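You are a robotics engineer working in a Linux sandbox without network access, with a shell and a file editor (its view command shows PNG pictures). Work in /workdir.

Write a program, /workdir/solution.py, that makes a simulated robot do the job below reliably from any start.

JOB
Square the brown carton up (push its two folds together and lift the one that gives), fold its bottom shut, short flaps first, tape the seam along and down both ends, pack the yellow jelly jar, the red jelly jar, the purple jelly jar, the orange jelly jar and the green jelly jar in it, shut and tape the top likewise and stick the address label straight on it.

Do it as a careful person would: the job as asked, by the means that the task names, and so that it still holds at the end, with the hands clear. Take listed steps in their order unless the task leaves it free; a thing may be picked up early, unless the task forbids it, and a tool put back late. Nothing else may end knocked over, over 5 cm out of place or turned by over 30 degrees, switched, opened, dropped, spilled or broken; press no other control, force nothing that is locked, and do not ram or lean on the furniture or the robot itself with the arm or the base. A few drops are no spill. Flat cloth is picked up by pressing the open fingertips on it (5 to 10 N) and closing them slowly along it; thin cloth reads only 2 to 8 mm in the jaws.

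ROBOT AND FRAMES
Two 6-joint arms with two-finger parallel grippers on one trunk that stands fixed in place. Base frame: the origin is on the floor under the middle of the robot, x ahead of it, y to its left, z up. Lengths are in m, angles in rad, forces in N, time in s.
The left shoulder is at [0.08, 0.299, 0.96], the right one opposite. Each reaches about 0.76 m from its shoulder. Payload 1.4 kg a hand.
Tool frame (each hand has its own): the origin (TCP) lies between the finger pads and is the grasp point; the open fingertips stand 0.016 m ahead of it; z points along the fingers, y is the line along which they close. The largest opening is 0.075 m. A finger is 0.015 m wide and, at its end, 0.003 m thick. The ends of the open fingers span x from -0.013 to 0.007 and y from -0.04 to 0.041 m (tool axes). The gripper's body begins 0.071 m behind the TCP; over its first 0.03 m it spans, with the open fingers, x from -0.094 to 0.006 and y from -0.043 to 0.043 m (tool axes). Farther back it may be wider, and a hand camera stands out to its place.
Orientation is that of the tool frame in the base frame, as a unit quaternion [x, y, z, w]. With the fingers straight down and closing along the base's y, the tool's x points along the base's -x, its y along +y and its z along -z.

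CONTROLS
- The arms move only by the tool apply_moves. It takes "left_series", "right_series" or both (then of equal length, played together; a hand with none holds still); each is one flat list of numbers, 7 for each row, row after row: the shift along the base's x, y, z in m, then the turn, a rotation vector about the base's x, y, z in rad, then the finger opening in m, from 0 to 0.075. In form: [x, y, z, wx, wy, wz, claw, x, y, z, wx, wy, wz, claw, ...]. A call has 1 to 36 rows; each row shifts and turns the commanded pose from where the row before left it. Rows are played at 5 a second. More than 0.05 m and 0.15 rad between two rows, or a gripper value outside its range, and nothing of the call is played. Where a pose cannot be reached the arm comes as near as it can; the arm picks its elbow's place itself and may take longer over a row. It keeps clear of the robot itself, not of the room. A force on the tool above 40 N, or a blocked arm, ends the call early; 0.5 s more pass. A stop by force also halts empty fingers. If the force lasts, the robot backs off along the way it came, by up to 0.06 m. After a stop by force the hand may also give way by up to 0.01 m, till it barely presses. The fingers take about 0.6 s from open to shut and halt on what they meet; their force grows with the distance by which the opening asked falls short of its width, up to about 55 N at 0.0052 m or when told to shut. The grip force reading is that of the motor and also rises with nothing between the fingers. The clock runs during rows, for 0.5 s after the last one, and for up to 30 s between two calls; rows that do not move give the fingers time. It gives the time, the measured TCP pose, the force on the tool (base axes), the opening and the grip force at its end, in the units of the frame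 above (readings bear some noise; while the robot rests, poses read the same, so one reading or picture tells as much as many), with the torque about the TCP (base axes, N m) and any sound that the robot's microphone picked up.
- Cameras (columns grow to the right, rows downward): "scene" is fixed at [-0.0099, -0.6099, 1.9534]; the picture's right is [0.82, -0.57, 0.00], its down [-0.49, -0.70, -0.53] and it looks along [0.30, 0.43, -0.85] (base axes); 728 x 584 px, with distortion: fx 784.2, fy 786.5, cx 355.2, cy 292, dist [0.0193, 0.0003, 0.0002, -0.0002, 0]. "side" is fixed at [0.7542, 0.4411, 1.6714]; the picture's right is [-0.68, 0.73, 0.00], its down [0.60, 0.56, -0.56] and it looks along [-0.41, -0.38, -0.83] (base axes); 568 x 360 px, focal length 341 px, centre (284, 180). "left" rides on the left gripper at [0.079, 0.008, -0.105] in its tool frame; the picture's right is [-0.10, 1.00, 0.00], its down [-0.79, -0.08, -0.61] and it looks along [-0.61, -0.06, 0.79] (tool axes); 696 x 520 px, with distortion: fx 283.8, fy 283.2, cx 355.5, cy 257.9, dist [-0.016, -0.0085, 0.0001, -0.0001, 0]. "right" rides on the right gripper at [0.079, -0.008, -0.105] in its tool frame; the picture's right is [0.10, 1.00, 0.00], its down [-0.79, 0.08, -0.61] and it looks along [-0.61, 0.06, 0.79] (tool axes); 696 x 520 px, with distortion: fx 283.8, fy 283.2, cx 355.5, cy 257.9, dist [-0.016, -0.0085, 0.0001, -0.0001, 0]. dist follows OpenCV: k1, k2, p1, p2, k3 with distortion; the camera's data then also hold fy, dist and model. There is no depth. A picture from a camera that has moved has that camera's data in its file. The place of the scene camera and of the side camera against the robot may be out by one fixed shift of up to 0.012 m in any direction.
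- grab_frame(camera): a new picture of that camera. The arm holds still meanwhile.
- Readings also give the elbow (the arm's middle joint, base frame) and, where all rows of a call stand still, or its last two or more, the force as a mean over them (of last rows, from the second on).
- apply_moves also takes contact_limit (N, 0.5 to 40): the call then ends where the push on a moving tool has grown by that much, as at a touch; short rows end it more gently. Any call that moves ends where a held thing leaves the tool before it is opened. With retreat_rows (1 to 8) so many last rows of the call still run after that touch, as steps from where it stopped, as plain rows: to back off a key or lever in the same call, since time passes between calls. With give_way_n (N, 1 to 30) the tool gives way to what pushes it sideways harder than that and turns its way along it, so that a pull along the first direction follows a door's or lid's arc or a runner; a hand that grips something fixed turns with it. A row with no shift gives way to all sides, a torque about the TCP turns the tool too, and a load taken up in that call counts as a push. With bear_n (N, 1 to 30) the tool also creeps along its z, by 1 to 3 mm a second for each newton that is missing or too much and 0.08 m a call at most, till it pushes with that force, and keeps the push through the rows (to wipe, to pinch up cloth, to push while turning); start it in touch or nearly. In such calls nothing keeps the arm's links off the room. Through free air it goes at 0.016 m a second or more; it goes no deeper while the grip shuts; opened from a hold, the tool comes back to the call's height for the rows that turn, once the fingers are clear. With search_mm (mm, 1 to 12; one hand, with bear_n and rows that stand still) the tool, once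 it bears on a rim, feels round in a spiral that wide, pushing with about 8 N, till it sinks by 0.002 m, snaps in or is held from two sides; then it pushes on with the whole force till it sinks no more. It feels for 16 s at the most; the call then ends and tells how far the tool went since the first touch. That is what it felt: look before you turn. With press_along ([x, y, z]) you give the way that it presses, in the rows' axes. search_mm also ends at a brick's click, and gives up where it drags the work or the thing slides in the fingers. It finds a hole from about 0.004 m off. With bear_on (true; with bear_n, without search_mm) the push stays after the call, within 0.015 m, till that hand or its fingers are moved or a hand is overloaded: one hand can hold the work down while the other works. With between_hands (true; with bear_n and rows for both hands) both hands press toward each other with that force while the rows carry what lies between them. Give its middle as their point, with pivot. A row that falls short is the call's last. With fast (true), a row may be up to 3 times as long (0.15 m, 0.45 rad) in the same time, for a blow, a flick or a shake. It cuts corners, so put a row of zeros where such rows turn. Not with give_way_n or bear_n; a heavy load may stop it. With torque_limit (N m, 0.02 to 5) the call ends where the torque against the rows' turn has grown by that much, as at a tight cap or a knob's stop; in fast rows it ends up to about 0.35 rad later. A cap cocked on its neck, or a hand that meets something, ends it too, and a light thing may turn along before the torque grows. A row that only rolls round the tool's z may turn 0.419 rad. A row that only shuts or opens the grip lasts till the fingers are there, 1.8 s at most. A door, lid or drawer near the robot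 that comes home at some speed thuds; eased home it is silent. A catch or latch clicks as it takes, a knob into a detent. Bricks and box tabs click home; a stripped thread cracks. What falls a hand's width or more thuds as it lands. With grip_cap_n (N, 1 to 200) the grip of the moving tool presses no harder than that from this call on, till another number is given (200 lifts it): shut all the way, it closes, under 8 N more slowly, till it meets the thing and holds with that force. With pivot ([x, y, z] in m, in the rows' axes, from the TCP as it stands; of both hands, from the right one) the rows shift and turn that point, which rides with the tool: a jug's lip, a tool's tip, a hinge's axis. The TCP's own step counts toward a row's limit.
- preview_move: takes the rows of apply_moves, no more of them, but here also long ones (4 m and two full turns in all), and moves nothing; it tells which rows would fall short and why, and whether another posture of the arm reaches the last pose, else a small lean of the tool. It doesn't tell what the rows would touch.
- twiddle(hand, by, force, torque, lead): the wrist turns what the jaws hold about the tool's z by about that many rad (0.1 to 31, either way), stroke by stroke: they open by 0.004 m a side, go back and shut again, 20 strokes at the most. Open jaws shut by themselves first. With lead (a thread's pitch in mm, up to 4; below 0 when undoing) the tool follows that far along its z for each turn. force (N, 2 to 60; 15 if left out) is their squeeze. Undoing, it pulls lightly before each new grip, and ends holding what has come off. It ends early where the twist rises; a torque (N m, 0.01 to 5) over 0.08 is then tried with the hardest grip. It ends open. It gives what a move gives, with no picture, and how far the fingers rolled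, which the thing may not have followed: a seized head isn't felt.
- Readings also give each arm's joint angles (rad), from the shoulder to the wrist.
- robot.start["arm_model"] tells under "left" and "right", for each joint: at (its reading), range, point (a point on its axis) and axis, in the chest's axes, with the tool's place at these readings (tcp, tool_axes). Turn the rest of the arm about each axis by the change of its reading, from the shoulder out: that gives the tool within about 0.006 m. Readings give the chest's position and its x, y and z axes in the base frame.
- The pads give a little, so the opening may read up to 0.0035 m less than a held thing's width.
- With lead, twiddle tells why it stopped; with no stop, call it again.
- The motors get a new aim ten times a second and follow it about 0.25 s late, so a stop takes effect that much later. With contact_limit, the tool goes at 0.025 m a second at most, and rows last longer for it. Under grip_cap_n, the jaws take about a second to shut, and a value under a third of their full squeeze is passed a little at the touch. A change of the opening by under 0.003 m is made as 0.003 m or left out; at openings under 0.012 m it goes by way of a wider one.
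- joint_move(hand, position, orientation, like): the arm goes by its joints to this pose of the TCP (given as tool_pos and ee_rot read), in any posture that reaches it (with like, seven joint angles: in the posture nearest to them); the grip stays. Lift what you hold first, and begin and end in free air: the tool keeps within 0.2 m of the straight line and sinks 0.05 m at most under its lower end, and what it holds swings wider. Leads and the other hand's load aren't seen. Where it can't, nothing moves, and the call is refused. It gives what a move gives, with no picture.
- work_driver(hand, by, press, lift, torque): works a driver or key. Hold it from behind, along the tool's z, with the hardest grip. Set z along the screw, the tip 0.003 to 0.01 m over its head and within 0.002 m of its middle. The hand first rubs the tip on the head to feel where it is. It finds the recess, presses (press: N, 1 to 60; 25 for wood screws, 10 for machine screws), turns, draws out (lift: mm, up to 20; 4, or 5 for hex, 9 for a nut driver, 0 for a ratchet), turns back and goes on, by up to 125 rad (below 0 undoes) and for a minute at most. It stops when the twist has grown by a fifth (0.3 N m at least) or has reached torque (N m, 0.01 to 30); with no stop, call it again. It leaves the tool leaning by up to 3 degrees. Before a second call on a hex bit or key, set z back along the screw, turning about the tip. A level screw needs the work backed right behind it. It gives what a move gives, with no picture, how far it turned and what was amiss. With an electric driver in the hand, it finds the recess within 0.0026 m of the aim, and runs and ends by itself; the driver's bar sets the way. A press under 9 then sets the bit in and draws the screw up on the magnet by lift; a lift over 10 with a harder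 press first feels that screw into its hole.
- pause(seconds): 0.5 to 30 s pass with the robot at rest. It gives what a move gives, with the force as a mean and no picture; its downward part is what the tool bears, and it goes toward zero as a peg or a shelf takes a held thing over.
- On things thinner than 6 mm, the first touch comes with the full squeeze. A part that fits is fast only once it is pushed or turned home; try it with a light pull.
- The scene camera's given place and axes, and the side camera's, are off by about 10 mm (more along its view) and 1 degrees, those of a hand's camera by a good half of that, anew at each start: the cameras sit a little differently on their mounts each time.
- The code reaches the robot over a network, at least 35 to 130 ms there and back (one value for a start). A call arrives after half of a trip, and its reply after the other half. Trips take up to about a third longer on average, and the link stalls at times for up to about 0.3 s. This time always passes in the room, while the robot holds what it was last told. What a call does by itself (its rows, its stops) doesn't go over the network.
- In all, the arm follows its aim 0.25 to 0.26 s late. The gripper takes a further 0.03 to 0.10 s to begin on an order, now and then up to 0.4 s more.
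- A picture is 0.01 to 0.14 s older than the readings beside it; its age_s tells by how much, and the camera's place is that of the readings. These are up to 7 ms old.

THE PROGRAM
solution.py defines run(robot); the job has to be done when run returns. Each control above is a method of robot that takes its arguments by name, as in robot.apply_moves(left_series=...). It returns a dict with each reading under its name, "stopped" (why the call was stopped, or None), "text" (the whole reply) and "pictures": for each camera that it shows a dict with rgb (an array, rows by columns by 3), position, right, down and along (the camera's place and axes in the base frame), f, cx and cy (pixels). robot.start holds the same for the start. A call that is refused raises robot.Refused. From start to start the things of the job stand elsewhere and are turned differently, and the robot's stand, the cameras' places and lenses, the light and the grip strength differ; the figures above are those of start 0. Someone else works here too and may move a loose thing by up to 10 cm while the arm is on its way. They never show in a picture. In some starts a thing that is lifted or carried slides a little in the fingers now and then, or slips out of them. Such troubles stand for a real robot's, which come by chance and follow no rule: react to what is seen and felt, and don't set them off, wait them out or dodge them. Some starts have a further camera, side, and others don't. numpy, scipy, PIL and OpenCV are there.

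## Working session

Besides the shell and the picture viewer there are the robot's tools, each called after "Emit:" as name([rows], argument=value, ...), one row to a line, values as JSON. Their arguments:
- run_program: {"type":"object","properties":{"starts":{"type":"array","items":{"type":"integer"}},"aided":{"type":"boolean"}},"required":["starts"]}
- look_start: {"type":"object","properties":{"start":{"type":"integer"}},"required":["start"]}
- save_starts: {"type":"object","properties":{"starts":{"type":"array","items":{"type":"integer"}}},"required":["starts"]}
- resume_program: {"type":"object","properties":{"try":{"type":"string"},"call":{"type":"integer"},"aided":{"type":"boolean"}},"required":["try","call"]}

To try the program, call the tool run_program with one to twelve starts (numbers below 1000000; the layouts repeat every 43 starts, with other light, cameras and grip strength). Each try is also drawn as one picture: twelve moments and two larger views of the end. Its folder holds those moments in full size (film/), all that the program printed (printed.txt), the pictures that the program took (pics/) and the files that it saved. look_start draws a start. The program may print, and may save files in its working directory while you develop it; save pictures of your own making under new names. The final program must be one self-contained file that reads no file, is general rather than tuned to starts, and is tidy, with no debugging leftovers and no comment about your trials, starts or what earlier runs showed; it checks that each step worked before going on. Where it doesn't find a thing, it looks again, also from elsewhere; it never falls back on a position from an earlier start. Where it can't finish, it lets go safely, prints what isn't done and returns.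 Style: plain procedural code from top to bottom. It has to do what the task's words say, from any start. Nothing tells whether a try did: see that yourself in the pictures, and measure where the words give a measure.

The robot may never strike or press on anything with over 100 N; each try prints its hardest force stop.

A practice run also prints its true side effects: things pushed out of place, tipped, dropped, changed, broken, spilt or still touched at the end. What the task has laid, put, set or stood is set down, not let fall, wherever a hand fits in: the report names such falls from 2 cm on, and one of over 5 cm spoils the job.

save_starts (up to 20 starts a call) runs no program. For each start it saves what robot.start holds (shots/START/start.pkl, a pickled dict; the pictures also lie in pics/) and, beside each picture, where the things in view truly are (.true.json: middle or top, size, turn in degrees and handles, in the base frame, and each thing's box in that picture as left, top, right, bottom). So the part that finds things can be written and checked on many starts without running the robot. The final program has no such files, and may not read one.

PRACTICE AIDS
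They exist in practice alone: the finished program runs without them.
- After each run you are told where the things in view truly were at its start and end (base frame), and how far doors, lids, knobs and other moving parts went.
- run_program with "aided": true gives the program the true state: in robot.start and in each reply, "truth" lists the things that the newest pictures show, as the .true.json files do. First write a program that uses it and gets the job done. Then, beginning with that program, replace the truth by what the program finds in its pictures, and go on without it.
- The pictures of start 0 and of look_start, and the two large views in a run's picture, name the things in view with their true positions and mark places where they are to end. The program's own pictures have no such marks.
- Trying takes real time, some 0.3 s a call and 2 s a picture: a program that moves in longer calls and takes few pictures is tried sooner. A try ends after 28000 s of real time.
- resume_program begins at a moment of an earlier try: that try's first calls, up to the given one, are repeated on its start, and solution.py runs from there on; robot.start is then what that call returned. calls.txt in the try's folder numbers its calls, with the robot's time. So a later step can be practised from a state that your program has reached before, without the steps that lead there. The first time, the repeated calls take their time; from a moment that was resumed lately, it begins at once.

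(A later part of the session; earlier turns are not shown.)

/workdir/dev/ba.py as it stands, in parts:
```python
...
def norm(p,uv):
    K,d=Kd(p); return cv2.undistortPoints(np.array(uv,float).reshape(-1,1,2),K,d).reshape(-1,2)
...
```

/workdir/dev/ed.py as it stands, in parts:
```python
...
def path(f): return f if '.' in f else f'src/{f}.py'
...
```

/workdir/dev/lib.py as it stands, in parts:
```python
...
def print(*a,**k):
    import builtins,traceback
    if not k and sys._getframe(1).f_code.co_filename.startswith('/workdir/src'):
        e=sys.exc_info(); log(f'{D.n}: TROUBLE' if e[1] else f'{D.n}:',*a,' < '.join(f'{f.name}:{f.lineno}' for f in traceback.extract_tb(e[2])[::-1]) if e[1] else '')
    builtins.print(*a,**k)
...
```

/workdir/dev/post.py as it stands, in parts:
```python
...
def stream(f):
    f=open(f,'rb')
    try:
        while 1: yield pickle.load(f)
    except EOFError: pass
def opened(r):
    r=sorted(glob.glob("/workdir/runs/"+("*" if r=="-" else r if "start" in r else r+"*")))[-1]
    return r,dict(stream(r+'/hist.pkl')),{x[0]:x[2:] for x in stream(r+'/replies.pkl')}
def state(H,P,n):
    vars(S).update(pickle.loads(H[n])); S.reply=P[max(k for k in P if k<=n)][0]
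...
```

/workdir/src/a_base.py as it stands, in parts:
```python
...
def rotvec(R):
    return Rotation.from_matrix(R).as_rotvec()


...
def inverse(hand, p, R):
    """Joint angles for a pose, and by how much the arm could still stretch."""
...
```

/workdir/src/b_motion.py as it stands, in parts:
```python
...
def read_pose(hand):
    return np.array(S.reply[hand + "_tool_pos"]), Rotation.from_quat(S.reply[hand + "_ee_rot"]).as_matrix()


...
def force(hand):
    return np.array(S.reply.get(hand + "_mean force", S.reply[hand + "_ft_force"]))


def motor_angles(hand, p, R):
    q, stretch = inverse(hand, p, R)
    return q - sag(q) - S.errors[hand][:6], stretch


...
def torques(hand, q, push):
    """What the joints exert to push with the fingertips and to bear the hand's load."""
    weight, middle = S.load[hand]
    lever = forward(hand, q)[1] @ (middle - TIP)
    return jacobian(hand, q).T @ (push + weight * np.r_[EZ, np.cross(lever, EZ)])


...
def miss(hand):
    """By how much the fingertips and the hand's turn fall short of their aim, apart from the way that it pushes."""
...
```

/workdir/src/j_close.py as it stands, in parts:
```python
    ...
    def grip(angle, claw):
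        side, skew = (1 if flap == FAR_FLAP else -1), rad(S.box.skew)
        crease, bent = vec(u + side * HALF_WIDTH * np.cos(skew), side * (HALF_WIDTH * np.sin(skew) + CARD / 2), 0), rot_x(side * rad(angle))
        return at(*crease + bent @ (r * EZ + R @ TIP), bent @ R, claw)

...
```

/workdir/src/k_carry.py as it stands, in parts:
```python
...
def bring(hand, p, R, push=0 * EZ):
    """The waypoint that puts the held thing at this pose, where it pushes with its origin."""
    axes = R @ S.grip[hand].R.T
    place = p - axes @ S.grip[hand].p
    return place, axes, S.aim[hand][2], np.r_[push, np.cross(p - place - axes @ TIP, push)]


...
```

```bash
cd /workdir && cat src/e_see.py src/f_find.py
```

```text
# ---------------------------------------------------------------- seeing

def project(view, points):
    """Pixels of points, and which of them the picture shows beside the arms."""
    local = (points - view["place"]) @ view["axes"]
    xy = local[..., :2] / np.maximum(local[..., 2:], 0.02)
    K, dist = lens(view)
    r2 = np.minimum((xy * xy).sum(-1, keepdims=True), 3)
    pixels = xy * (1 + dist[0] * r2 + dist[1] * r2 * r2) * (K[0, 0], K[1, 1]) + K[:2, 2]
    index = np.clip(pixels + 0.5, 0, np.array(view["free"].shape[::-1]) - 1).astype(int)
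    return pixels, view["free"][index[..., 1], index[..., 0]] & (local[..., 2] > 0.03)


def free_pixels(view):
    """Where neither the arms nor the picture's border are in the way."""
    free = np.zeros(view["rgb"].shape[:2], np.uint8)
    free[4:-4, 4:-4] = 1
    around = np.vstack([np.eye(3), -np.eye(3), CORNERS / np.sqrt(3)])
    outlines = [project(dict(view, free=free), ball[:3] + around * (ball[3] * 1.1 + 0.002))[0] for ball in view["arms"]
                if (ball[:3] - view["place"]) @ view["axes"][:, 2] > ball[3] + 0.02]
    if view["hand"] in HANDS:
        errors = S.errors[view["hand"]]
        tool = dict(view, place=view["mount"][0] + errors[6:9], axes=turn(errors[9:]) @ view["mount"][1], free=free)
        inner, outer = view["claw"] / 2 - 0.003, view["claw"] / 2 + 0.004
        finger = np.array([(0.009, inner, 0.017), (0.009, outer + 0.002, 0.017), (-0.012, inner, 0.017), (-0.09, inner, -0.04),
                           (-0.09, outer + 0.03, -0.04), (0.01, outer + 0.032, -0.038), (0.01, inner, -0.05), (0.01, outer + 0.03, -0.055)])
        palm = np.array([(x, y, z) for x in (-0.094, 0.01) for y in (-0.055, 0.055) for z in (-0.04, -0.085)])
        outlines += [project(tool, part)[0] for part in (finger, finger * (1, -1, 1), palm)]
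    for outline in outlines:
        cv2.fillConvexPoly(free, cv2.convexHull(outline.astype(np.int32)), 0)
    return free > 0


def sample(image, pixels):
    flat = pixels.reshape(-1, pixels.shape[-2], 2).astype(np.float32)
    return cv2.remap(image, flat, None, cv2.INTER_LINEAR).reshape(pixels.shape[:-1] + image.shape[2:])


def grid(low, high, z, step):
    x, y = np.meshgrid(np.arange(low[0], high[0], step), np.arange(low[1], high[1], step), indexing="ij")
    return np.stack([x, y, np.full_like(x, z)], -1)


def consensus(views, points):
    """For each point the median colour over the views that show it; zero where none does."""
    layers, count = np.zeros((len(views), *points.shape), np.float32), 0
    for view, layer in zip(views, layers):
        pixels, shown = project(view, points)
        layer[:] = np.where(shown[..., None], sample(view["smooth"], pixels), np.inf)
        count = count + shown[None, ..., None]
    layers.sort(axis=0)
    middle = np.take_along_axis(layers, np.maximum(count - 1, 0) // 2, 0) + np.take_along_axis(layers, count // 2, 0)
    return np.where(count > 0, middle / 2, 0)[0]


# An outline is a set of points on edges, the edges' directions, and boxes that can hide them.

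CORNERS = np.array([(a, b, c) for a in (-1, 1) for b in (-1, 1) for c in (-1, 1)], float)
ALONG_EDGE = np.array([-0.75, -0.45, -0.15, 0.15, 0.45, 0.75])
EDGE_POINTS = np.array([np.roll([t, a, b], k) for k in range(3) for a in (-1, 1) for b in (-1, 1) for t in ALONG_EDGE])
EDGE_WAYS = np.repeat(np.eye(3), 4 * len(ALONG_EDGE), axis=0)


def box_edges(boxes, sides=2):
    count = 4 * len(ALONG_EDGE) * sides
    return (np.vstack([m + (EDGE_POINTS[:count] * half) @ A.T for m, A, half in boxes]),
            np.vstack([EDGE_WAYS[:count] @ A.T for _, A, _ in boxes]))


def circle(middle, radius, count=24):
    a = np.linspace(0, 2 * np.pi, count, endpoint=False)
    return middle + radius * np.column_stack([np.cos(a), np.sin(a), 0 * a]), np.column_stack([-np.sin(a), np.cos(a), 0 * a])


def drum(middle, radius, half_height):
    """Boxes that fill an upright cylinder."""
    return [(middle, rot_z(a), vec(0.92 * radius, 0.38 * radius, half_height)) for a in np.arange(4) * np.pi / 4]


def outline_at(p, R, edges, boxes):
    return np.vstack([e[0] for e in edges]) @ R.T + p, np.vstack([e[1] for e in edges]) @ R.T, boxes_at(p, R, boxes)


def boxes_at(p, R, boxes):
    return [(p + R @ middle, R @ axes, half) for middle, axes, half in boxes]


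def hidden(points, eye, boxes):
    out = np.zeros(len(points), bool)
    for middle, axes, half in boxes:
        start, way = (points - middle) @ axes, (eye - points) @ axes + 1e-9
        a, b = (0.0003 - half - start) / way, (half - 0.0003 - start) / way
        out |= np.maximum(np.minimum(a, b).max(1), 0) < np.minimum(np.maximum(a, b).min(1), 1)
    return out


def across_edges(view, outline, reach):
    """The outline's visible points: which they are, their pixels, the normals there, and how much edge lies along these."""
    points, ways, boxes = outline
    pixels, shown = project(view, points)
    along = project(view, points + 0.001 * ways)[0] - pixels
    length = np.linalg.norm(along, axis=1, keepdims=True)
    keep = np.flatnonzero(shown & (length[:, 0] > 0.15) & ~hidden(points, view["place"], boxes))
    along = along[keep] / length[keep]
    normal = along[:, ::-1] * (1, -1)
    if not len(keep):
        return keep, pixels[keep], normal, np.zeros((0, 2 * reach + 1))
    line = pixels[keep, None] + np.arange(-reach - 1, reach + 2)[:, None] * normal[:, None]
    colours = np.array([sample(view["smooth"], line + t * along[:, None]) for t in (-4, -2, 0, 2, 4)])
    steps = colours[:, :, 2:] - colours[:, :, :-2]
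    strength = np.maximum(np.linalg.norm(steps.mean(0), axis=2) - np.linalg.norm(steps.std(0), axis=2), 0)
    index = np.clip(line[:, 1:-1], 0, np.array(view["free"].shape[::-1]) - 1).astype(int)
    return keep, pixels[keep], normal, strength * view["free"][index[..., 1], index[..., 0]]


def support(views, outline, tolerance=1.5):
    """Which points lie on an edge in the pictures (0 to 1), summed over the views, and in how many they are visible."""
    found, visible = np.zeros((2, len(outline[0])))
    reach = int(2 * tolerance) + 1
    for view in views:
        keep, _, _, strength = across_edges(view, outline, reach + 1)
        found[keep] += (edge_peaks(strength) * np.exp(-0.5 * (np.arange(-reach, reach + 1) / tolerance) ** 2)).max(1, initial=0)
        visible[keep] += 1
    return found, visible


def edge_peaks(strength):
    inner = strength[:, 1:-1]
    return inner ** 2 / (inner ** 2 + 36) * (inner >= np.maximum(strength[:, :-2], strength[:, 2:]))


def agreement(views, outline, tolerance=1.5):
    found, visible = support(views, outline, tolerance)
    return found.sum() / (visible.sum() + 5)


def fit_edges(views, shape, x, spread, scales=(4, 3, 3, 2, 1.5, 1.2)):
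    """Tunes the numbers x, each about as far as its spread, till shape(x) lies on the pictures' edges."""
    x0, spread = np.array(x, float), np.array(spread, float)
    z = np.zeros(len(x0))
    for scale in scales:
        outline = shape(x0 + z * spread)
        moved = np.array([shape(x0 + (z + 0.01 * d) * spread)[0] for d in np.eye(len(z))])
        reach = int(2.5 * scale) + 1
        offsets, slopes, peaks = np.arange(-reach, reach + 1), [], []
        for view in views:
            keep, pixels, normal, strength = across_edges(view, outline, reach + 1)
            slopes.append(np.einsum("kni,ni->nk", project(view, moved[:, keep])[0] - pixels, normal) / 0.01)
            peaks.append(edge_peaks(strength))
        slopes, peaks, change = np.vstack(slopes), np.vstack(peaks), np.zeros(len(z))
        for _ in range(4):
            weight = peaks * np.exp(-0.5 * ((offsets - (slopes @ change)[:, None]) / scale) ** 2)
            weight /= (weight.sum(1, keepdims=True) + 0.25) * (scale + 2) ** 2
            change = np.linalg.solve(slopes.T @ (slopes * weight.sum(1, keepdims=True)) + np.eye(len(z)), slopes.T @ (weight @ offsets) - z)
        z += change
    return x0 + z * spread, agreement(views, shape(x0 + z * spread))


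def best_matches(layers, points, pattern, yaws, count):
    """Slides and turns a pattern (for each top-down layer, rows of x, y and weight); gives x, y, yaw and score of its best places."""
    step = points[1, 0, 0] - points[0, 0, 0]
    size = int(max(np.hypot(*rows[:, :2].T).max() for rows in pattern) / step) + 2
    best, best_yaw = np.full((2, *points.shape[:2]), -1.0)
    for yaw in yaws:
        score = 0
        for layer, rows in zip(layers, pattern):
            kernel = np.zeros((2 * size + 1, 2 * size + 1), np.float32)
            np.add.at(kernel, tuple(np.round(rows[:, :2] @ rot_z(rad(yaw))[:2, :2].T / step).astype(int).T + size), rows[:, 2])
            score = score + cv2.filter2D(layer.astype(np.float32), -1, kernel, borderType=cv2.BORDER_CONSTANT)
        best_yaw[score > best], best = yaw, np.maximum(best, score)
    peaks = np.dstack([points[..., :2], best_yaw, best])[best == ndimage.maximum_filter(best, 7)]
    return peaks[np.argsort(-peaks[:, 3])[:count]]


# ---------------------------------------------------------------- finding the things

TABLE_LOW, TABLE_HIGH = (0.2, -0.8), (0.8, 0.72)
# hue, its tolerance, least and most saturation, least and most brightness
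COLOURS = {"yellow": (48, 9, 0.5, 1.2, 0.35, 1.2), "red": (-2, 15, 0.3, 1.2, 0.15, 1.2), "purple": (-62, 48, 0.15, 1.2, 0.08, 0.75),
           "orange": (25, 8, 0.48, 1.2, 0.4, 1.2), "green": (95, 30, 0.2, 1.2, 0.15, 1.2), "brown": (37, 20, 0.14, 0.65, 0.3, 1.2),
           "white": (0, 400, -1, 0.17, 0.55, 1.2), "dark": (0, 400, -1, 1.2, -1, 0.42)}


def colour_map(view, name):
    hue, tolerance, pale, vivid, dim, bright = COLOURS[name]
    h, s, v = cv2.split(cv2.cvtColor(view["smooth"] / 255, cv2.COLOR_RGB2HSV))
    margins = [(tolerance - abs((h - hue + 180) % 360 - 180)) / 4, (s - pale) / 0.1, (vivid - s) / 0.1, (v - dim) / 0.1, (bright - v) / 0.1]
    return np.clip(0.5 + np.min(margins, axis=0), 0, 1)


def colour_layer(views, points, name):
    """How many of the views that show each point give it that colour, as a share."""
    total, count = 0, 0.3
    for view in views:
        pixels, shown = project(view, points)
        total, count = total + shown * sample(colour_map(view, name), pixels), count + shown
    return total / count


def weighted(points, total):
    return np.column_stack([points[:, :2], np.full(len(points), total / len(points))])


def patch(x0, x1, y0, y1):
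    return grid((x0 + 0.001, y0 + 0.001), (x1, y1), 0, 0.002).reshape(-1, 3)


def ring(x, y, inner, outer):
    points = patch(-outer, outer, -outer, outer)
    distance = np.linalg.norm(points, axis=1)
    return points[(distance >= inner) & (distance <= outer)] + (x, y, 0)


def window(near, z):
    return grid(*((TABLE_LOW, TABLE_HIGH) if near is None else (near[:2] - 0.3, near[:2] + 0.3)), z, 0.002)


# The tape gun's frame: origin in the roller's middle, x away from the handle, y toward the roll, z along the roller.
# A jar's origin is in its foot; the label's is in its middle, with x toward the feeder's back.
GUN, LABEL, JARS = "tape gun", "address label", ("yellow", "red", "purple", "orange", "green")
ROLL, HANDLE = vec(-0.102, 0.0596, 0), (vec(-0.226, 0.0335, 0), np.eye(3), vec(0.063, 0.009, 0.0145))
JAR_RADIUS, JAR_HEIGHT, LABEL_HALF = 0.025, 0.065, vec(0.057, 0.038, 0)


def kind(height, edges, boxes, layer, patterns, yaws, spread, nudges=()):
    """How a thing lies on the table, its edges and body, and the colours that it shows from above at the layer's height."""
    return SimpleNamespace(height=height, edges=edges, boxes=boxes, layer=layer, patterns=patterns, yaws=yaws, spread=spread, nudges=nudges)


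FEEDER_RIM = np.vstack([patch(-0.025, 0.075, 0.042, 0.056), patch(-0.025, 0.075, -0.056, -0.042), patch(0.062, 0.078, -0.042, 0.042)])
KINDS = {name: kind(0, [circle(EZ * JAR_HEIGHT, 0.0234), circle(EZ * 0.0525, 0.0234)], drum(EZ * JAR_HEIGHT / 2, 0.024, JAR_HEIGHT / 2), 0.062,
                    {name: [weighted(ring(0, 0, 0, 0.023), 1), weighted(ring(0, 0, 0.028, 0.038), -0.7)]}, [0], (0.005, 0.005, 0.001, 0.01))
         for name in JARS}
KINDS[GUN] = kind(0.029, [circle(ROLL + s * 0.025 * EZ, r, n) for s in (-1, 1) for r, n in ((0.053, 36), (0.0366, 24))]
                  + [circle(s * 0.025 * EZ, 0.011, 12) for s in (-1, 1)] + [box_edges([HANDLE], 3)],
                  [HANDLE] + drum(ROLL, 0.053, 0.025) + drum(0 * EZ, 0.011, 0.025), 0.05,
                  {"red": [weighted(ring(*ROLL[:2], 0, 0.034), 0.5), weighted(ring(*ROLL[:2], 0.04, 0.05), -0.4),
                           weighted(patch(-0.28, -0.17, 0.024, 0.042), 0.5), weighted(patch(-0.28, -0.17, -0.001, 0.011), -0.2),
                           weighted(patch(-0.28, -0.17, 0.055, 0.067), -0.2)]}, np.arange(-60, 61, 2), (0.01, 0.01, 0.002, 3),
                  [(ROLL - rot_z(rad(a)) @ ROLL, a) for a in (-8, -4, 4, 8)])
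KINDS[LABEL] = kind(0.075, [box_edges([(0 * EZ, np.eye(3), LABEL_HALF)])], [(vec(0.026, 0, -0.039), np.eye(3), vec(0.059, 0.06, 0.036))], 0.075,
                    {"white": [weighted(patch(-0.055, 0.055, -0.036, 0.036), 0.6), weighted(FEEDER_RIM, -0.3)], "dark": [weighted(FEEDER_RIM, 0.4)]},
                    np.arange(-70, 71, 2), (0.01, 0.01, 0.002, 3), [(0.006 * d, 0) for d in (EX, -EX, EY, -EY)])


def thing(name, p, R):
    overhang = [(0 * EZ, np.eye(3), LABEL_HALF + 0.003)] * (name == LABEL)
    return SimpleNamespace(p=p, R=R, boxes=boxes_at(p, R, KINDS[name].boxes + overhang))


def thing_outline(name, p, R):
    points, ways, boxes = outline_at(p, R, KINDS[name].edges, KINDS[name].boxes)
    return points, ways, boxes + (S.box.boxes if S.box and S.box.skew > 10 else [])


def find_thing(views, name, last=None):
    """The thing where it stands on the table, or None; glare may hide its colour, so its last place is tried by its edges too."""
    sort, near = KINDS[name], last and last.p
    points = window(near, S.table + sort.layer)
    layers = [colour_layer(views, points, colour) for colour in sort.patterns]
    others = [box for other, known in S.things.items() if other != name and near is None for box in known.boxes]
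    vacant = gaps(np.dstack([points[..., :2], points[..., 2] * 0 + S.table + 0.03, points[..., 2] * 0]), others) > 0.008
    pattern = [np.vstack(rows) for rows in sort.patterns.values()]
    peaks = best_matches([layer * vacant * (points[..., 0] < BACK + 0.05) for layer in layers], points, pattern, sort.yaws, 5)
    if last:
        peaks = [*peaks, (*last.p[:2], yaw_of(last.R), 0.35)]

    def fit(p, yaw, rough):
        x, score = fit_edges(views, lambda v: thing_outline(name, v[:3], rot_z(rad(v[3]))), [*p[:2], S.table + sort.height, yaw], sort.spread)
        return score + 0.5 * min(rough - 0.4, 0), x[:3], x[3], rough

    _, p, yaw, rough = best = max((fit(peak[:2], *peak[2:]) for peak in peaks), key=lambda f: f[0])
    score, p, yaw, _ = max([best] + [fit(p + rot_z(rad(yaw)) @ by, yaw + a, rough) for by, a in sort.nudges], key=lambda f: f[0])
    note(name, round(score, 2), round(rough, 2))
    return thing(name, p, rot_z(rad(yaw))) if score > 0.45 else None


def carton_outline(box):
    return *box_edges(box.boxes), box.boxes


def numbers(box):
    return vec(*box.middle[:2], box.table, box.yaw, box.skew, *box.flaps)


def remade(box, x):
    return carton(*x[:5], x[5:], box.stance, box.under)


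def fit_carton(views, box, spread):
    x, score = fit_edges(views, lambda v: carton_outline(remade(box, v)), numbers(box), spread)
    return remade(box, x), score


def find_flat_carton(views, table, table_spread):
    edges, _, boxes = carton_outline(carton(0, 0, 0, 0, 2, [0] * 4, LYING, 0))
    lines = edges[~hidden(edges, EZ, boxes)]
    pattern = [np.vstack([weighted(lines, 1), weighted(np.vstack([lines + 0.009 * c for c in CORNERS[::2]]), -1)]),
               weighted(patch(-0.185, 0.185, -0.125, 0.125), 0.6)]
    points = window(None, table + 0.009)
    top = consensus(views, points)
    slope = np.linalg.norm([ndimage.gaussian_filter(top, (0.8, 0.8, 0), order=o) for o in ((1, 0, 0), (0, 1, 0))], axis=(0, 3))
    layers = [ndimage.gaussian_filter(slope ** 2 / (slope ** 2 + 4), 0.8), colour_layer(views, points, "brown")]
    fits = [fit_carton(views, carton(x, y, table, yaw, 2, [0] * 4, LYING, 0), [0.01, 0.01, table_spread, 2] + [0.1] * 5)
            for x, y, yaw, _ in best_matches(layers, points, pattern, np.arange(-150, -29, 1.5), 3)]
    box, score = max(fits, key=lambda fit: fit[1])
    note("flat", round(score, 2))
    return box if score > 0.45 else None


def place_scene_camera(view):
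    """Learns the fixed camera's errors from the edges of the things that the hands' cameras have found."""
    parts = [carton_outline(S.box)] + [thing_outline(name, t.p, t.R) for name, t in S.things.items()]
    points, ways, boxes = np.vstack([p[0] for p in parts]), np.vstack([p[1] for p in parts]), [b for p in parts for b in p[2]]
    shown = ~hidden(points, view["place"], boxes)
    points, ways, middle = points[shown] - view["place"], ways[shown], S.box.middle - view["place"]

    def seen_as(x):
        """x: the camera's shift, then its turn beyond that which keeps it on the carton."""
        Q = turn(x[3:] - np.cross(middle, x[:3]) / (middle @ middle))
        return view["place"] + (points - x[:3]) @ Q, ways @ Q, [], Q

    trials = [np.r_[0, 0, 0, view["axes"] @ (a, b, 0)] for a in np.arange(-0.04, 0.041, 0.005) for b in np.arange(-0.04, 0.041, 0.005)]
    trials.sort(key=lambda x: -agreement([view], seen_as(x)[:3], 3))
    x, score = max((fit_edges([view], lambda v: seen_as(v)[:3], x, [0.02] * 6, (5, 4, 3, 3, 2, 2, 1.5, 1.2)) for x in trials[:6]), key=lambda fit: fit[1])
    S.errors[SCENE] = np.r_[x[:3], rotvec(seen_as(x)[3])]
    note("scene", round(score, 2), S.errors[SCENE])


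def shrunk(view, by):
    smooth, free = (cv2.resize(a.astype(np.float32), None, fx=1 / by, fy=1 / by, interpolation=cv2.INTER_AREA) for a in (view["smooth"], view["free"]))
    return dict(view, smooth=smooth, free=free > 0.99, f=view["f"] / by, fy=view.get("fy", view["f"]) / by,
                cx=(view["cx"] + 0.5) / by - 0.5, cy=(view["cy"] + 0.5) / by - 0.5)


def follow_carton(views, box, place, yaw, skew, flaps):
    """The carton that the pictures show near the expected one, given how far each of its measures may be off."""
    spread = vec(place, place, 0.0015 if box.stance == LYING else 0.0002, yaw, skew, *np.broadcast_to(flaps, 4)) + 1e-4
    rough = [shrunk(v, 3) if v["hand"] in HANDS else v for v in views]

    def worth(x, pictures, tolerance):
        return agreement(pictures, carton_outline(remade(box, x)), tolerance) - 0.002 * (((x - numbers(box)) / spread) ** 2).sum()

    def fit(x, pictures, scales):
        return fit_edges(pictures, lambda v: carton_outline(remade(box, v)), x, np.minimum(spread, [0.01, 0.01, 1, 3, 4, 5, 5, 5, 5]), scales)[0]

    def with_best_flaps(x, pictures):
        for k in 5 + np.flatnonzero(spread[5:] > 2):
            trials = [np.r_[x[:k], a, x[k + 1:]] for a in numbers(box)[k] + np.arange(-2.5 * spread[k], 2.5 * spread[k], 3) if -20 < a < 109]
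            x = max([x] + trials, key=lambda t: worth(t, pictures, 1.5))
        return x

    starts = numbers(box) + spread * np.random.default_rng(0).normal(size=(int(20 + 6000 * place), 9)) * vec(1, 1, 0, 1, 1, 0, 0, 0, 0)
    starts = sorted([numbers(box), *starts], key=lambda x: -worth(x, rough, 4))[:8]
    starts = sorted((fit(x, rough, (4, 3, 2, 1.5)) for x in starts), key=lambda x: -worth(x, rough, 1.5))[:3]
    fits = [fit(fit(with_best_flaps(x, rough), rough, (2, 1.5)), views, (3, 2, 1.5, 1.2)) for x in starts]
    x = max(fits, key=lambda t: worth(t, views, 1.5))
    return remade(box, x), agreement(views, carton_outline(remade(box, x)))
```

```bash
cd /workdir && cat logs.sh dev/post.py | head -70; ls runs | grep ^124; G='STOP|TROUBLE|STEP' ./logs.sh 124 2>/dev/null | cut -c1-260 | head -5
```

```text
#!/bin/bash
# logs of all tries of the newest run (or run $1)
P=${1:-$(ls runs | sort -V | tail -1 | cut -d_ -f1)}
for R in $(ls -d /workdir/runs/${P}_* | sort -V); do echo "== $(basename $R)"; grep -v '^/' $R/log.txt | grep -E "${G:-.}" | cut -c1-${W:-200} | tail -${N:-40}; done
"post.py RUN(e.g. 105_start17 or - for newest) from to : tips in the carton's frame (mm), miss from aim, forces, truth per call"
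import sys; sys.path.insert(0,'/workdir/dev')
from lib import *
def stream(f):
    f=open(f,'rb')
    try:
        while 1: yield pickle.load(f)
    except EOFError: pass
def opened(r):
    r=sorted(glob.glob("/workdir/runs/"+("*" if r=="-" else r if "start" in r else r+"*")))[-1]
    return r,dict(stream(r+'/hist.pkl')),{x[0]:x[2:] for x in stream(r+'/replies.pkl')}
def state(H,P,n):
    vars(S).update(pickle.loads(H[n])); S.reply=P[max(k for k in P if k<=n)][0]
if __name__=='__main__':
    r,H,P=opened(sys.argv[1]); last={}
    for n in range(int(sys.argv[2]),int(sys.argv[3])+1):
        if n not in P or n not in H: continue
        state(H,P,n); o=f"{n} {P[n][1] if len(P[n])>1 else ''} "; b=ground(S.box) if S.box.stance == LYING and not os.environ.get('B') else S.box
        for h in HANDS:
            p,R=where(h); t=tip_in(b,h); a=(S.aim[h][0]+S.aim[h][1]@TIP-b.middle)@b.axes
            if h not in last or np.linalg.norm(p-last[h])>0.0007: o+=f"{h[0].upper()}{(t*1e3).round().astype(int)} e{((t-a)*1e3).round().astype(int)} r{np.degrees(np.linalg.norm(rotvec(R@S.aim[h][1].T))):.0f} F{(force(h)@b.axes).round().astype(int)} o{opening(h)*1e3:.0f} "
            last[h]=p
        print(' '.join((o+'| '+terr(S.box)+' '+tsum()+(' STOP' if S.reply['stopped'] else '')+' '+str(S.reply.get('heard',''))).split()).replace('[ ','['))
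124_start0
124_start1
124_start12
124_start19
124_start23
124_start29
124_start3
124_start35
124_start5
124_start8
== 124_start0
0: STEP 0 finding the things 0 0
40: STEP 1 squaring the carton up 76 500
109: STEP 2 shutting and taping the bottom 201 836
#302 [551] travel L[0.367 -0.033 1.016] e[0 0 0] r0 F[1 0 -4] o22 g55 STOP stopped in row 26 (left hand): the arm was blocked; the commanded pose is now th
```

```bash
cd /workdir && for s in 0 1 19 23; do d=$(ls -d runs/124_start$s* | grep -E "start$s(_|$)"); echo == $d; grep -E 'STOP|TROUBLE' $d/log.txt | head -6 | cut -c1-330; done
```

```text
== runs/124_start0
#302 [551] travel L[0.367 -0.033 1.016] e[0 0 0] r0 F[1 0 -4] o22 g55 STOP stopped in row 26 (left hand): the arm was blocked; the commanded pose is now th
302: TROUBLE shut and tape: a move was stopped (stopped in row 26 (left hand): the arm was blocked; the commanded pose is now the measured one) play:178 < play:60 < move_both:182 < move:190 < travel:103 < hand_over:54 < put_gun_back:43 < shut_and_tape:105 < persist:45
#303 [553] ease L[0.37 -0.037 1.01 ] e[0 0 0] r0 F[0 -1 -4] o22 g55 STOP stopped in row 2 (left hand): the arm was blocked; the commanded pose is now the
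355: TROUBLE turn over: the carton is not to be seen see_carton:60 < tip_over:37 < turn_over:114 < persist:45
368: TROUBLE turn over: the carton is not to be seen see_carton:60 < persist:44
381: TROUBLE turn over: the carton is not to be seen see_carton:60 < persist:44
== runs/124_start1
#380 [727] hand_over L[0.369 -0.038 1.044] e[0 0 0] r0 F[-1 1 -3] o22 g56 R[0.412 -0.031 1.053] e[0 0 0] r0 F[0 0 0] o60 g2 STOP stopped in row 5 (left hand): the arm was blocked; the commanded pose is now the
380: TROUBLE shut and tape: a move was stopped (stopped in row 5 (left hand): the arm was blocked; the commanded pose is now the measured one) play:178 < play:60 < move_both:182 < hand_over:64 < tape_left_half:179 < shut_and_tape:100 < persist:45
#381 [729] ease L[0.369 -0.04 1.036] e[0 0 0] r0 F[1 0 0] o22 g56 STOP stopped in row 2 (left hand): the arm was blocked; the commanded pose is now the
#387 [740] travel L[0.363 -0.036 1.012] e[0 0 0] r0 F[-1 0 -5] o22 g56 STOP stopped in row 3 (left hand): the arm was blocked; the commanded pose is now the
413: TROUBLE shut and tape: the tape gun is not to be seen seek:40 < approach:59 < take_gun:30 < tape_left_half:176 < shut_and_tape:100 < persist:45
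#414 [787] ease L[0.366 -0.038 1.002] e[0 0 0] r0 F[0 0 -2] o22 g56 STOP stopped in row 2 (left hand): the arm was blocked; the commanded pose is now the
== runs/124_start19
116: TROUBLE survey: not found: orange survey:46 < survey:111 < persist:45
#462 [846] travel L[0.366 -0.032 1.015] e[0 0 0] r0 F[0 1 -4] o22 g52 STOP stopped in row 30 (left hand): the arm was blocked; the commanded pose is now th
462: TROUBLE shut and tape: a move was stopped (stopped in row 30 (left hand): the arm was blocked; the commanded pose is now the measured one) play:178 < play:60 < move_both:182 < move:190 < travel:103 < hand_over:54 < put_gun_back:43 < shut_and_tape:105 < persist:45
#463 [847] ease L[0.368 -0.036 1.005] e[0 0 0] r0 F[-1 0 -4] o22 g52 STOP stopped in row 2 (left hand): the arm was blocked; the commanded pose is now the
#469 [854] travel L[0.367 -0.034 1.013] e[0 0 0] r0 F[0 1 -4] o22 g52 STOP stopped in row 3 (left hand): the arm was blocked; the commanded pose is now the
#475 [868] travel L[0.363 -0.032 1.005] e[0 0 0] r0 F[0 1 -3] o22 g52 STOP stopped in row 3 (left hand): the arm was blocked; the commanded pose is now the
== runs/124_start23
296: TROUBLE shut and tape: the tape did not stick along the seam end_strip:123 < tape_left_half:188 < shut_and_tape:100 < persist:45
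#302 [626] travel L[0.37 -0.031 1.015] e[0 0 0] r0 F[0 0 -4] o22 g52 STOP stopped in row 20 (left hand): the arm was blocked; the commanded pose is now th
328: TROUBLE shut and tape: the tape gun is not to be seen seek:40 < approach:59 < take_gun:30 < tape_left_half:176 < shut_and_tape:100 < persist:45
#335 [676] travel L[0.367 -0.032 1.015] e[0 0 0] r0 F[0 0 -4] o22 g52 STOP stopped in row 6 (left hand): the arm was blocked; the commanded pose is now the
361: TROUBLE shut and tape: the tape gun is not to be seen seek:40 < approach:59 < take_gun:30 < tape_left_half:176 < shut_and_tape:100 < persist:45
#368 [730] travel L[0.368 -0.033 1.012] e[0 0 0] r0 F[0 0 -4] o22 g52 STOP stopped in row 6 (left hand): the arm was blocked; the commanded pose is now the
```

```bash
cd /workdir && cat > /tmp/a.py <<'EOF'
import sys; sys.path.insert(0,'/workdir/dev')
from post import *
for run,ns in (('124_start0',range(298,306)),('124_start1',range(374,383)),('124_start19',range(460,465))):
    r,H,P=opened(run); print(run)
    for n in ns:
        if n not in P or n not in H: continue
        state(H,P,n)
        rep=P[n][0]
        print(n,P[n][1],'qL',np.degrees(S.joints[LEFT]).round(0),'qR',np.degrees(S.joints[RIGHT]).round(0),'F',force(LEFT),force(RIGHT),rep['stopped'] and rep['stopped'][:60])
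    print(np.degrees(S.errors[LEFT][:6]).round(1))
    g=S.grip[LEFT]
    w=bring(LEFT,*HANDOVER); print('goal q',np.degrees(motor_angles(LEFT,*w[:2])[0]).round(0), w[0])
print(P[462][0]['text'][:1500])
EOF
python3 /tmp/a.py; ls runs/124_start0/film | head -20; ls runs/124_start0/my | sed -n 1,400p | grep png | tr '\n' ' ' | cut -c1-1500
```

```text
124_start0
298 roll qL [ -4.  -4.  93.   6. -29. -30.] qR [ 31.   6. 115.  21.  21. -26.] F [-3.  -0.2 -6.5] [-0.1 -1.3 13.3] None
299 ease qL [ -4.  -4.  93.   6. -29. -30.] qR [ 31.   6. 115.  20.  22. -27.] F [-0.9 -0.2 -5.5] [ 0.1 -0.8  3.5] None
300 lift_off qL [ -4.  -4.  93.   6. -29. -30.] qR [ 31.   4. 105.  33.  21. -27.] F [-0.3 -0.6 -5.9] [-0.9  0.1 -2.9] None
301 travel qL [ -4.  -4.  93.   6. -29. -30.] qR [  1. -19. 115.  67.  17. -44.] F [-0.4  0.1 -5.3] [ 1.6 -1.   1.6] None
302 travel qL [-42.  -1. 141. -41. -30.  82.] qR [  0. -19. 115.  67.  18. -44.] F [ 0.6 -0.1 -4.2] [-0.5  0.1  0.6] stopped in row 26 (left hand): the arm was blocked; the comm
303 ease qL [-42.   0. 140. -40. -30.  82.] qR [  1. -19. 115.  67.  17. -44.] F [ 0.2 -1.2 -3.6] [-0.1  0.1  0.2] stopped in row 2 (left hand): the arm was blocked; the comma
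304 ease qL [-42.   0. 140. -40. -30.  82.] qR [  1. -19. 115.  67.  17. -44.] F [-0.4  0.  -2.1] [-0.3 -0.2 -0.6] None
305 back_off qL [-42.   0. 140. -40. -30.  82.] qR [ -2. -19. 100.  81.  18. -47.] F [-0.3 -0.8 -3.1] [-2.2  0.7 -1.9] None
[ 0.8  0.2 -0.1  1.7 -1.  -1.4]
goal q [-42.  -2. 140. -50. -30.  87.] [ 0.372 -0.038  1.072]
124_start1
374 travel qL [ -2. -20. 114.  65. -15.  43.] qR [ 17.   8. 130. -46.  47.  93.] F [ 1.17 -0.5   0.46] [-0.33  0.64 -4.  ] None
375 travel qL [-34. -18. 152. -48. -38.  87.] qR [ 17.   8. 130. -46.  47.  93.] F [0.3 0.5 1.8] [-0.5  0.2 -3.3] None
376 hand_over qL [-43.  -2. 142. -53. -31.  86.] qR [ 17.   8. 130. -46.  47.  93.] F [-2.   2.8 -0.7] [-0.2 -0.2 -4.1] None
377 settle qL [-43.  -1. 141. -53. -31.  86.] qR [ 17.   8. 130. -46.  47.  93.] F [-1.4  1.5 -0.5] [-0.8 -0.3 -3.7] None
378 settle qL [-43.  -1. 141. -53. -30.  86.] qR [ 17.   8. 130. -46.  47.  93.] F [ 1.1  0.5 -0.4] [-0.4  1.1 -3.3] None
379 close qL [-43.  -1. 141. -54. -31.  86.] qR [ 17.   8. 130. -46.  47.  93.] F [-0.3   0.7   0.41] [-0.45  0.04 -3.39] None
380 hand_over qL [-43.  -1. 141. -50. -31.  83.] qR [ 17.   8. 130. -43.  47.  93.] F [-0.63  0.58 -2.86] [-0.43 -0.14  0.03] stopped in row 5 (left hand): the arm was blocked; the comma
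381 ease qL [-43.  -0. 141. -50. -31.  83.] qR [ 17.   9. 131. -42.  47.  93.] F [ 1.4  0.1 -0.2] [ 0.4 -1.  -3. ] stopped in row 2 (left hand): the arm was blocked; the comma
382 ease qL [-43.  -0. 141. -50. -31.  83.] qR [ 17.   9. 131. -42.  47.  93.] F [ 0.5 -0.8 -0.5] [ 0.4  1.1 -1.5] None
[ 1.   0.  -0.   3.4 -0.2 -1.5]
goal q [-42.  -2. 140. -52. -31.  87.] [ 0.372 -0.038  1.072]
124_start19
460 lift_off qL [ -3. -17. 104.   8. -25. -30.] qR [ 34.   2. 107.  38.  19. -25.] F [-0.4 -0.4 -5. ] [-1.6 -0.5 -1.4] None
461 travel qL [ -3. -17. 104.   8. -25. -30.] qR [  0. -19. 114.  70.  13. -40.] F [ 0.5 -0.2 -4.6] [1.5 0.2 0.7] None
462 travel qL [-43.  -2. 141. -41. -31.  82.] qR [  0. -19. 114.  70.  13. -40.] F [ 0.   0.8 -3.9] [-0.1 -0.3 -0.1] stopped in row 30 (left hand): the arm was blocked; the comm
463 ease qL [-43.   0. 140. -39. -32.  81.] qR [  1. -19. 114.  70.  13. -40.] F [-0.6  0.4 -3.9] [0.6 1.  0.5] stopped in row 2 (left hand): the arm was blocked; the comma
464 ease qL [-43.   0. 140. -39. -32.  81.] qR [  1. -19. 114.  70.  13. -40.] F [-0.3  0.4 -2.1] [ 0.4  0.  -0.2] None
[ 1.7  0.  -0.   1.9 -0.  -1.6]
goal q [-43.  -2. 140. -50. -31.  87.] [ 0.372 -0.037  1.072]
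time_s: 845.7
left_tool_pos: [0.3575, -0.0443, 1.034]
left_ee_rot: [0.728, 0.184, 0.015, 0.66]
left_ft_force: [0.0, 0.8, -3.9]
left_torque: [-0.2, 0.52, 0.05]
left_opening: 0.0218
left_gripper_force: 51.9
left_joint angles: [0.75, -0.028, 0.0, 2.464, -0.716, 1.026, -1.424]
left_elbow: [0.069, 0.2911, 1.2241]
right_tool_pos: [0.2739, -0.2878, 1.005]
right_ee_rot: [-0.353, 0.919, 0.064, 0.162]
right_ft_force: [-0.1, -0.3, -0.1]
right_torque: [-0.02, -0.01, 0.03]
right_opening: 0.0748
right_gripper_force: 0.1
right_joint angles: [0.007, -0.332, 0.0, 1.991, 1.218, 1.34, -0.695]
right_elbow: [-0.0061, -0.3, 1.21]
left joints allow a turn about the tool's z of: [0.524, -3.491]
chest position: [0.0001, 0.0001, 0.9599]
chest axes: [[1.0, 0.0, -0.0001], [0.0, 1.0, 0.0], [0.0001, 0.0, 1.0]]
stops so far: 1
stopped in row 30 (left hand): the arm was blocked; the commanded pose is now the measured one
00_0s.png
01_76s.png
02_111s.png
03_161s.png
04_240s.png
05_306s.png
06_429s.png
07_559s.png
08_631s.png
09_682s.png
10_715s.png
11_752s.png
003_left.png 004_right.png 007_left.png 008_right.png 011_left.png 012_right.png 015_left.png 016_right.png 019_left.png 020_right.png 023_left.png 024_right.png 027_left.png 028_right.png 031_left.png 032_right.png 035_left.png 036_right.png 040_scene.png 043_left.png 044_scene.png 060_left.png 061_right.png 062_scene.png 072_left.png 073_right.png 074_scene.png 088_left.png 089_right.png 090_scene.png 094_right.png 095_scene.png 107_left.png 108_right.png 109_scene.png 120_left.png 121_right.png 122_scene.png 131_left.png 132_right.png 133_scene.png 151_left.png 152_right.png 153_scene.png 169_left.png 170_right.png 171_scene.png 197_left.png 198_right.png 199_scene.png 211_left.png 212_right.png 213_scene.png 225_left.png 226_right.png 227_scene.png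 230_right.png 231_scene.png 239_left.png 240_right.png 241_scene.png 276_left.png 277_right.png 278_scene.png 324_left.png 325_right.png 326_scene.png 330_left.png 333_left.png 334_right.png 335_scene.png 339_left.png 340_right.png 341_scene.png 350_left.png 351_right.png 352_scene.png 353_left.png 354_right.png 355_scene.png 363_left.png 364_right.png 365_scene.png 366_left.png 367_right.png 368_scene.png 376_left.png 377_right.png 378_scene.png 379_left.png 380_right.png 381_scene.png 389_left.png 390_right.png 391_scene.png 392_left.png 393_right.png 394_scene.png 402_left.png 403_right.png 404_scene.png 405_left.png 406_right.png 407_scene.png 
```

```bash
cd /workdir && cat > /tmp/a.py <<'EOF'
import sys; sys.path.insert(0,'/workdir/dev')
from post import *
rows=[]
for r0 in sorted(glob.glob('/workdir/runs/124_*')):
    r,H,P=opened(os.path.basename(r0)); 
    if r!=r0:
        r=r0; H=dict(stream(r+'/hist.pkl')); P={x[0]:x[2:] for x in stream(r+'/replies.pkl')}
    for n in sorted(P):
        if n not in H: continue
        state(H,P,n); rep=P[n][0]
        for h in HANDS:
            if rep['stopped']: continue
            p,R=read_pose(h); c,Rc=S.command[h]
            rows.append((os.path.basename(r),n,P[n][1],h,np.linalg.norm(p-c)*1000,np.degrees(np.linalg.norm(rotvec(R@Rc.T))),np.linalg.norm(rep[h+'_ft_force']),bool(S.grip[h]),np.linalg.norm(S.aim[h][3][:3]),np.linalg.norm(rep[h+'_torque'])))
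pickle.dump(rows,open('/tmp/rows.pkl','wb'))
free=[x for x in rows if x[7] and x[8]<0.1]
seen=set()
for x in sorted(free,key=lambda x:-x[4]):
    k=(x[0],x[3],round(x[4]))
    if k in seen: continue
    seen.add(k); print(x[:4],np.round(x[4:],1))
    if len(seen)>14: break
print('pushing, largest'); 
for x in sorted(rows,key=lambda x:-x[4])[:3]: print(x[:4],np.round(x[4:],1))
print('low force, big offset')
seen=set()
for x in sorted([x for x in rows if x[6]<6],key=lambda x:-x[4]):
    k=(x[0],x[3],round(x[4]))
    if k in seen: continue
    seen.add(k); print(x[:4],np.round(x[4:],1))
    if len(seen)>10: break
EOF
python3 /tmp/a.py; cat runs/124_start0/calls.txt | sed -n 300,305p | cut -c1-400
```

```text
('124_start35', 120, 'settle', 'right') [69.  14.7 13.   1.   0.   0.3]
('124_start35', 118, 'settle', 'right') [67.9 14.2 13.5  1.   0.   0.3]
('124_start35', 117, 'settle', 'right') [64.1 13.3 12.8  1.   0.   0.4]
('124_start19', 501, 'travel', 'left') [63.8 14.1  5.6  1.   0.   0.6]
('124_start35', 567, 'settle', 'left') [62.9 14.2  4.3  1.   0.   0.6]
('124_start35', 564, 'travel', 'left') [62.5 14.2  3.3  1.   0.   0.7]
('124_start23', 437, 'settle', 'left') [61.8 13.8  3.9  1.   0.   0.5]
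('124_start35', 710, 'hand_over', 'left') [61.5 14.1  4.1  1.   0.   0.6]
('124_start23', 434, 'travel', 'left') [61.4 13.8  5.6  1.   0.   0.5]
('124_start19', 590, 'travel', 'left') [60.9 13.7  4.3  1.   0.   0.6]
('124_start0', 310, 'travel', 'left') [60.8 13.5  4.3  1.   0.   0.5]
('124_start19', 589, 'travel', 'left') [60.1 13.6  6.4  1.   0.   0.6]
('124_start35', 530, 'hand_over', 'left') [57.8 12.9  4.4  1.   0.   0.5]
('124_start29', 295, 'hand_over', 'left') [57.4 12.   4.6  1.   0.   0.5]
('124_start0', 270, 'hand_over', 'left') [56.4 12.3  4.1  1.   0.   0.4]
pushing, largest
('124_start29', 104, 'open_carton', 'left') [92.2 13.  16.7  0.  20.2  0.1]
('124_start29', 105, 'settle', 'left') [92.2 13.  16.8  0.  20.2  0.2]
('124_start29', 99, 'open_carton', 'left') [92.2 13.  16.5  0.  20.2  0.2]
low force, big offset
('124_start35', 397, 'settle', 'right') [70.7 13.   5.9  0.   0.   0.2]
('124_start19', 501, 'travel', 'left') [63.8 14.1  5.6  1.   0.   0.6]
('124_start19', 262, 'settle', 'right') [63.1 14.3  5.9  0.   0.   0.9]
('124_start35', 567, 'settle', 'left') [62.9 14.2  4.3  1.   0.   0.6]
('124_start35', 564, 'travel', 'left') [62.5 14.2  3.3  1.   0.   0.7]
('124_start23', 437, 'settle', 'left') [61.8 13.8  3.9  1.   0.   0.5]
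('124_start35', 710, 'hand_over', 'left') [61.5 14.1  4.1  1.   0.   0.6]
('124_start23', 434, 'travel', 'left') [61.4 13.8  5.6  1.   0.   0.5]
('124_start19', 506, 'close', 'left') [61.4 13.6  4.8  0.   0.   0.5]
('124_start0', 310, 'travel', 'left') [60.8 13.5  4.3  1.   0.   0.5]
('124_start35', 712, 'close', 'left') [59.6 13.6  3.6  0.   0.   0.6]
300 542.3 s apply_moves
301 544.1 s apply_moves
302 551.1 s apply_moves
303 552.6 s apply_moves
304 553.6 s apply_moves
305 555.0 s apply_moves
```

```bash
cd /workdir && cat > /tmp/a.py <<'EOF'
import sys; sys.path.insert(0,'/workdir/dev')
from post import *
for run,ns in (('124_start0',[262,263,264,265,266,267,268,269,270,271,272,273,274,298,301,310]),('124_start35',[116,117,118,120,564,567]),('124_start19',[262,501])):
    r,H,P=opened(run); print(run)
    for n in ns:
        if n not in P or n not in H: continue
        state(H,P,n); o=f'{n} {P[n][1]}'
        for h in HANDS:
            qc=inverse(h,*S.command[h])[0]; give=torques(h,S.joints[h],S.aim[h][3])*(1/STIFFNESS+FLEX)
            if np.abs(qc-S.joints[h]).max()>0.06: o+=f' {h} off{np.degrees(qc-S.joints[h]).round(1)} give{np.degrees(give).round(1)} trim{np.degrees(S.trim[h]).round(1)} miss{(miss(h)[:3]*1000).round()}'
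        print(' '.join(o.split()))
EOF
python3 /tmp/a.py
```

```text
124_start0
263 travel right off[-0.1 -1.1 -1.1 -6.4 0.7 0. ] give[ 0. -1.3 -1.2 -5.1 0.2 -0.5] trim[0. 0. 0. 0. 0. 0.] miss[-0. -1. 3.]
264 travel right off[-0.1 -1.1 -1.1 -6.5 0.7 0. ] give[ 0. -1.3 -1.2 -5.1 0.2 -0.5] trim[0. 0. 0. 0. 0. 0.] miss[-0. -1. 4.]
265 travel right off[-0.1 -1.1 -1.2 -6.4 0.7 0. ] give[-0. -1.3 -1.2 -5.1 0.2 -0.5] trim[0. 0. 0. 0. 0. 0.] miss[ 0. -1. 4.]
266 hand_over right off[-0.1 -1.1 -1.2 -6.4 0.7 0. ] give[-0. -1.3 -1.2 -5.1 0.2 -0.5] trim[0. 0. 0. 0. 0. 0.] miss[ 0. -1. 4.]
267 settle right off[-0.1 -1.1 -1.2 -6.4 0.7 0. ] give[-0. -1.3 -1.2 -5.1 0.2 -0.5] trim[0. 0. 0. 0. 0. 0.] miss[ 0. -1. 4.]
268 settle right off[-0.1 -1.2 -1.2 -6.4 0.7 0. ] give[-0. -1.3 -1.2 -5.1 0.2 -0.5] trim[0. 0. 0. 0. 0. 0.] miss[-0. -1. 5.]
269 close right off[-0.1 -1.2 -1.2 -6.5 0.7 0.2] give[0. 0. 0. 0. 0. 0.] trim[0. 0. 0. 0. 0. 0.] miss[-0. -1. 4.]
270 hand_over left off[-0.1 -1.6 -1.4 -7.2 0.1 3.3] give[ 0. -1.4 -1.4 -7. -0. 3.8] trim[-0.2 0.5 -0.3 -0.2 0.1 -0.2] miss[-2. 1. 5.]
271 hand_over left off[-0.1 -1.6 -1.4 -7.2 0.1 3.3] give[ 0. -1.4 -1.4 -7. -0. 3.8] trim[0. 0. 0. 0. 0. 0.] miss[-2. 1. 5.]
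272 travel
273 hover left off[-0.2 -1. -0.9 -4.5 -0.5 -1.5] give[-0. -1.2 -1.1 -3.6 -0.5 -1. ] trim[0. 0. 0. 0. 0. 0.] miss[ 1. -3. 0.]
274 travel left off[-0.2 -1. -0.9 -4.5 -0.5 -1.5] give[-0. -1.2 -1.1 -3.6 -0.5 -1. ] trim[0. 0. 0. 0. 0. 0.] miss[ 1. -3. 0.]
298 roll left off[ 0.4 -0.9 -1.5 -4.1 -1.3 -1.6] give[-0. -1.1 -1.2 -4.1 -0.3 -1.8] trim[-0.2 -0.4 0.1 -0.8 -0.1 -0.6] miss[ 3. 4. -3.] right off[ 0. 3.5 3.2 7.7 -2.7 -0.3] give[ 0. 3.2 3. 8. -2.7 0. ] trim[0. 0. 0. 0. 0. 0.] miss[-0. -2. 0.]
301 travel left off[ 0.4 -0.9 -1.2 -4.4 -1.3 -1.6] give[ 0. -1.1 -1.2 -4.1 -0.3 -1.8] trim[0. 0. 0. 0. 0. 0.] miss[ 3. 4. -4.]
310 travel left off[-0.1 -1.8 -1.3 -7.7 0.1 4. ] give[-0. -1.4 -1.4 -7. -0. 3.8] trim[0. 0. 0. 0. 0. 0.] miss[-1. -0. 8.]
124_start35
116 settle right off[-0.1 3.3 1.7 5.7 -2.8 0. ] give[ 0. -0.3 -0.2 -1. 0.5 -0. ] trim[-0.1 1.6 1.6 4.3 -2. -0.1] miss[-19. 9. -28.]
117 settle right off[-0.2 3.6 1.8 7.3 -3.2 0.3] give[-0. -0.3 -0.2 -1. 0.5 -0. ] trim[-0.1 1.7 1.6 5.1 -2.2 0. ] miss[-18. 9. -27.]
118 settle right off[-0. 3.6 1.9 7.9 -3.6 0.4] give[ 0. -0.3 -0.2 -1. 0.5 -0. ] trim[-0.1 1.6 1.6 5.4 -2.3 0.1] miss[-19. 8. -27.]
120 settle right off[ 0. 3.5 1.9 8.3 -3.7 0.5] give[-0. -0.3 -0.2 -1. 0.5 -0. ] trim[-0. 1.6 1.6 5.6 -2.4 0.1] miss[-18. 9. -26.]
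564 travel left off[ 0. -2. -1.6 -7.7 0.1 4.4] give[ 0. -1.4 -1.4 -7. 0. 3.8] trim[0. 0. 0. 0. 0. 0.] miss[-0. -0. 11.]
567 settle left off[ 0.1 -2. -1.6 -7.7 0.1 4.4] give[ 0. -1.4 -1.4 -7. 0. 3.8] trim[0. 0. 0. 0. 0. 0.] miss[-0. 0. 11.]
124_start19
262 settle right off[1.8 2.7 1. 8.7 6.1 0.2] give[0. 0. 0. 0. 0. 0.] trim[1.5 2.5 1. 8.3 5.8 0.2] miss[-14. 4. -11.]
501 travel left off[-0.3 -1.6 -1.9 -8.1 0.6 4.2] give[-0. -1.4 -1.4 -7. -0. 3.8] trim[0. 0. 0. 0. 0. 0.] miss[ 2. -1. 13.]
```

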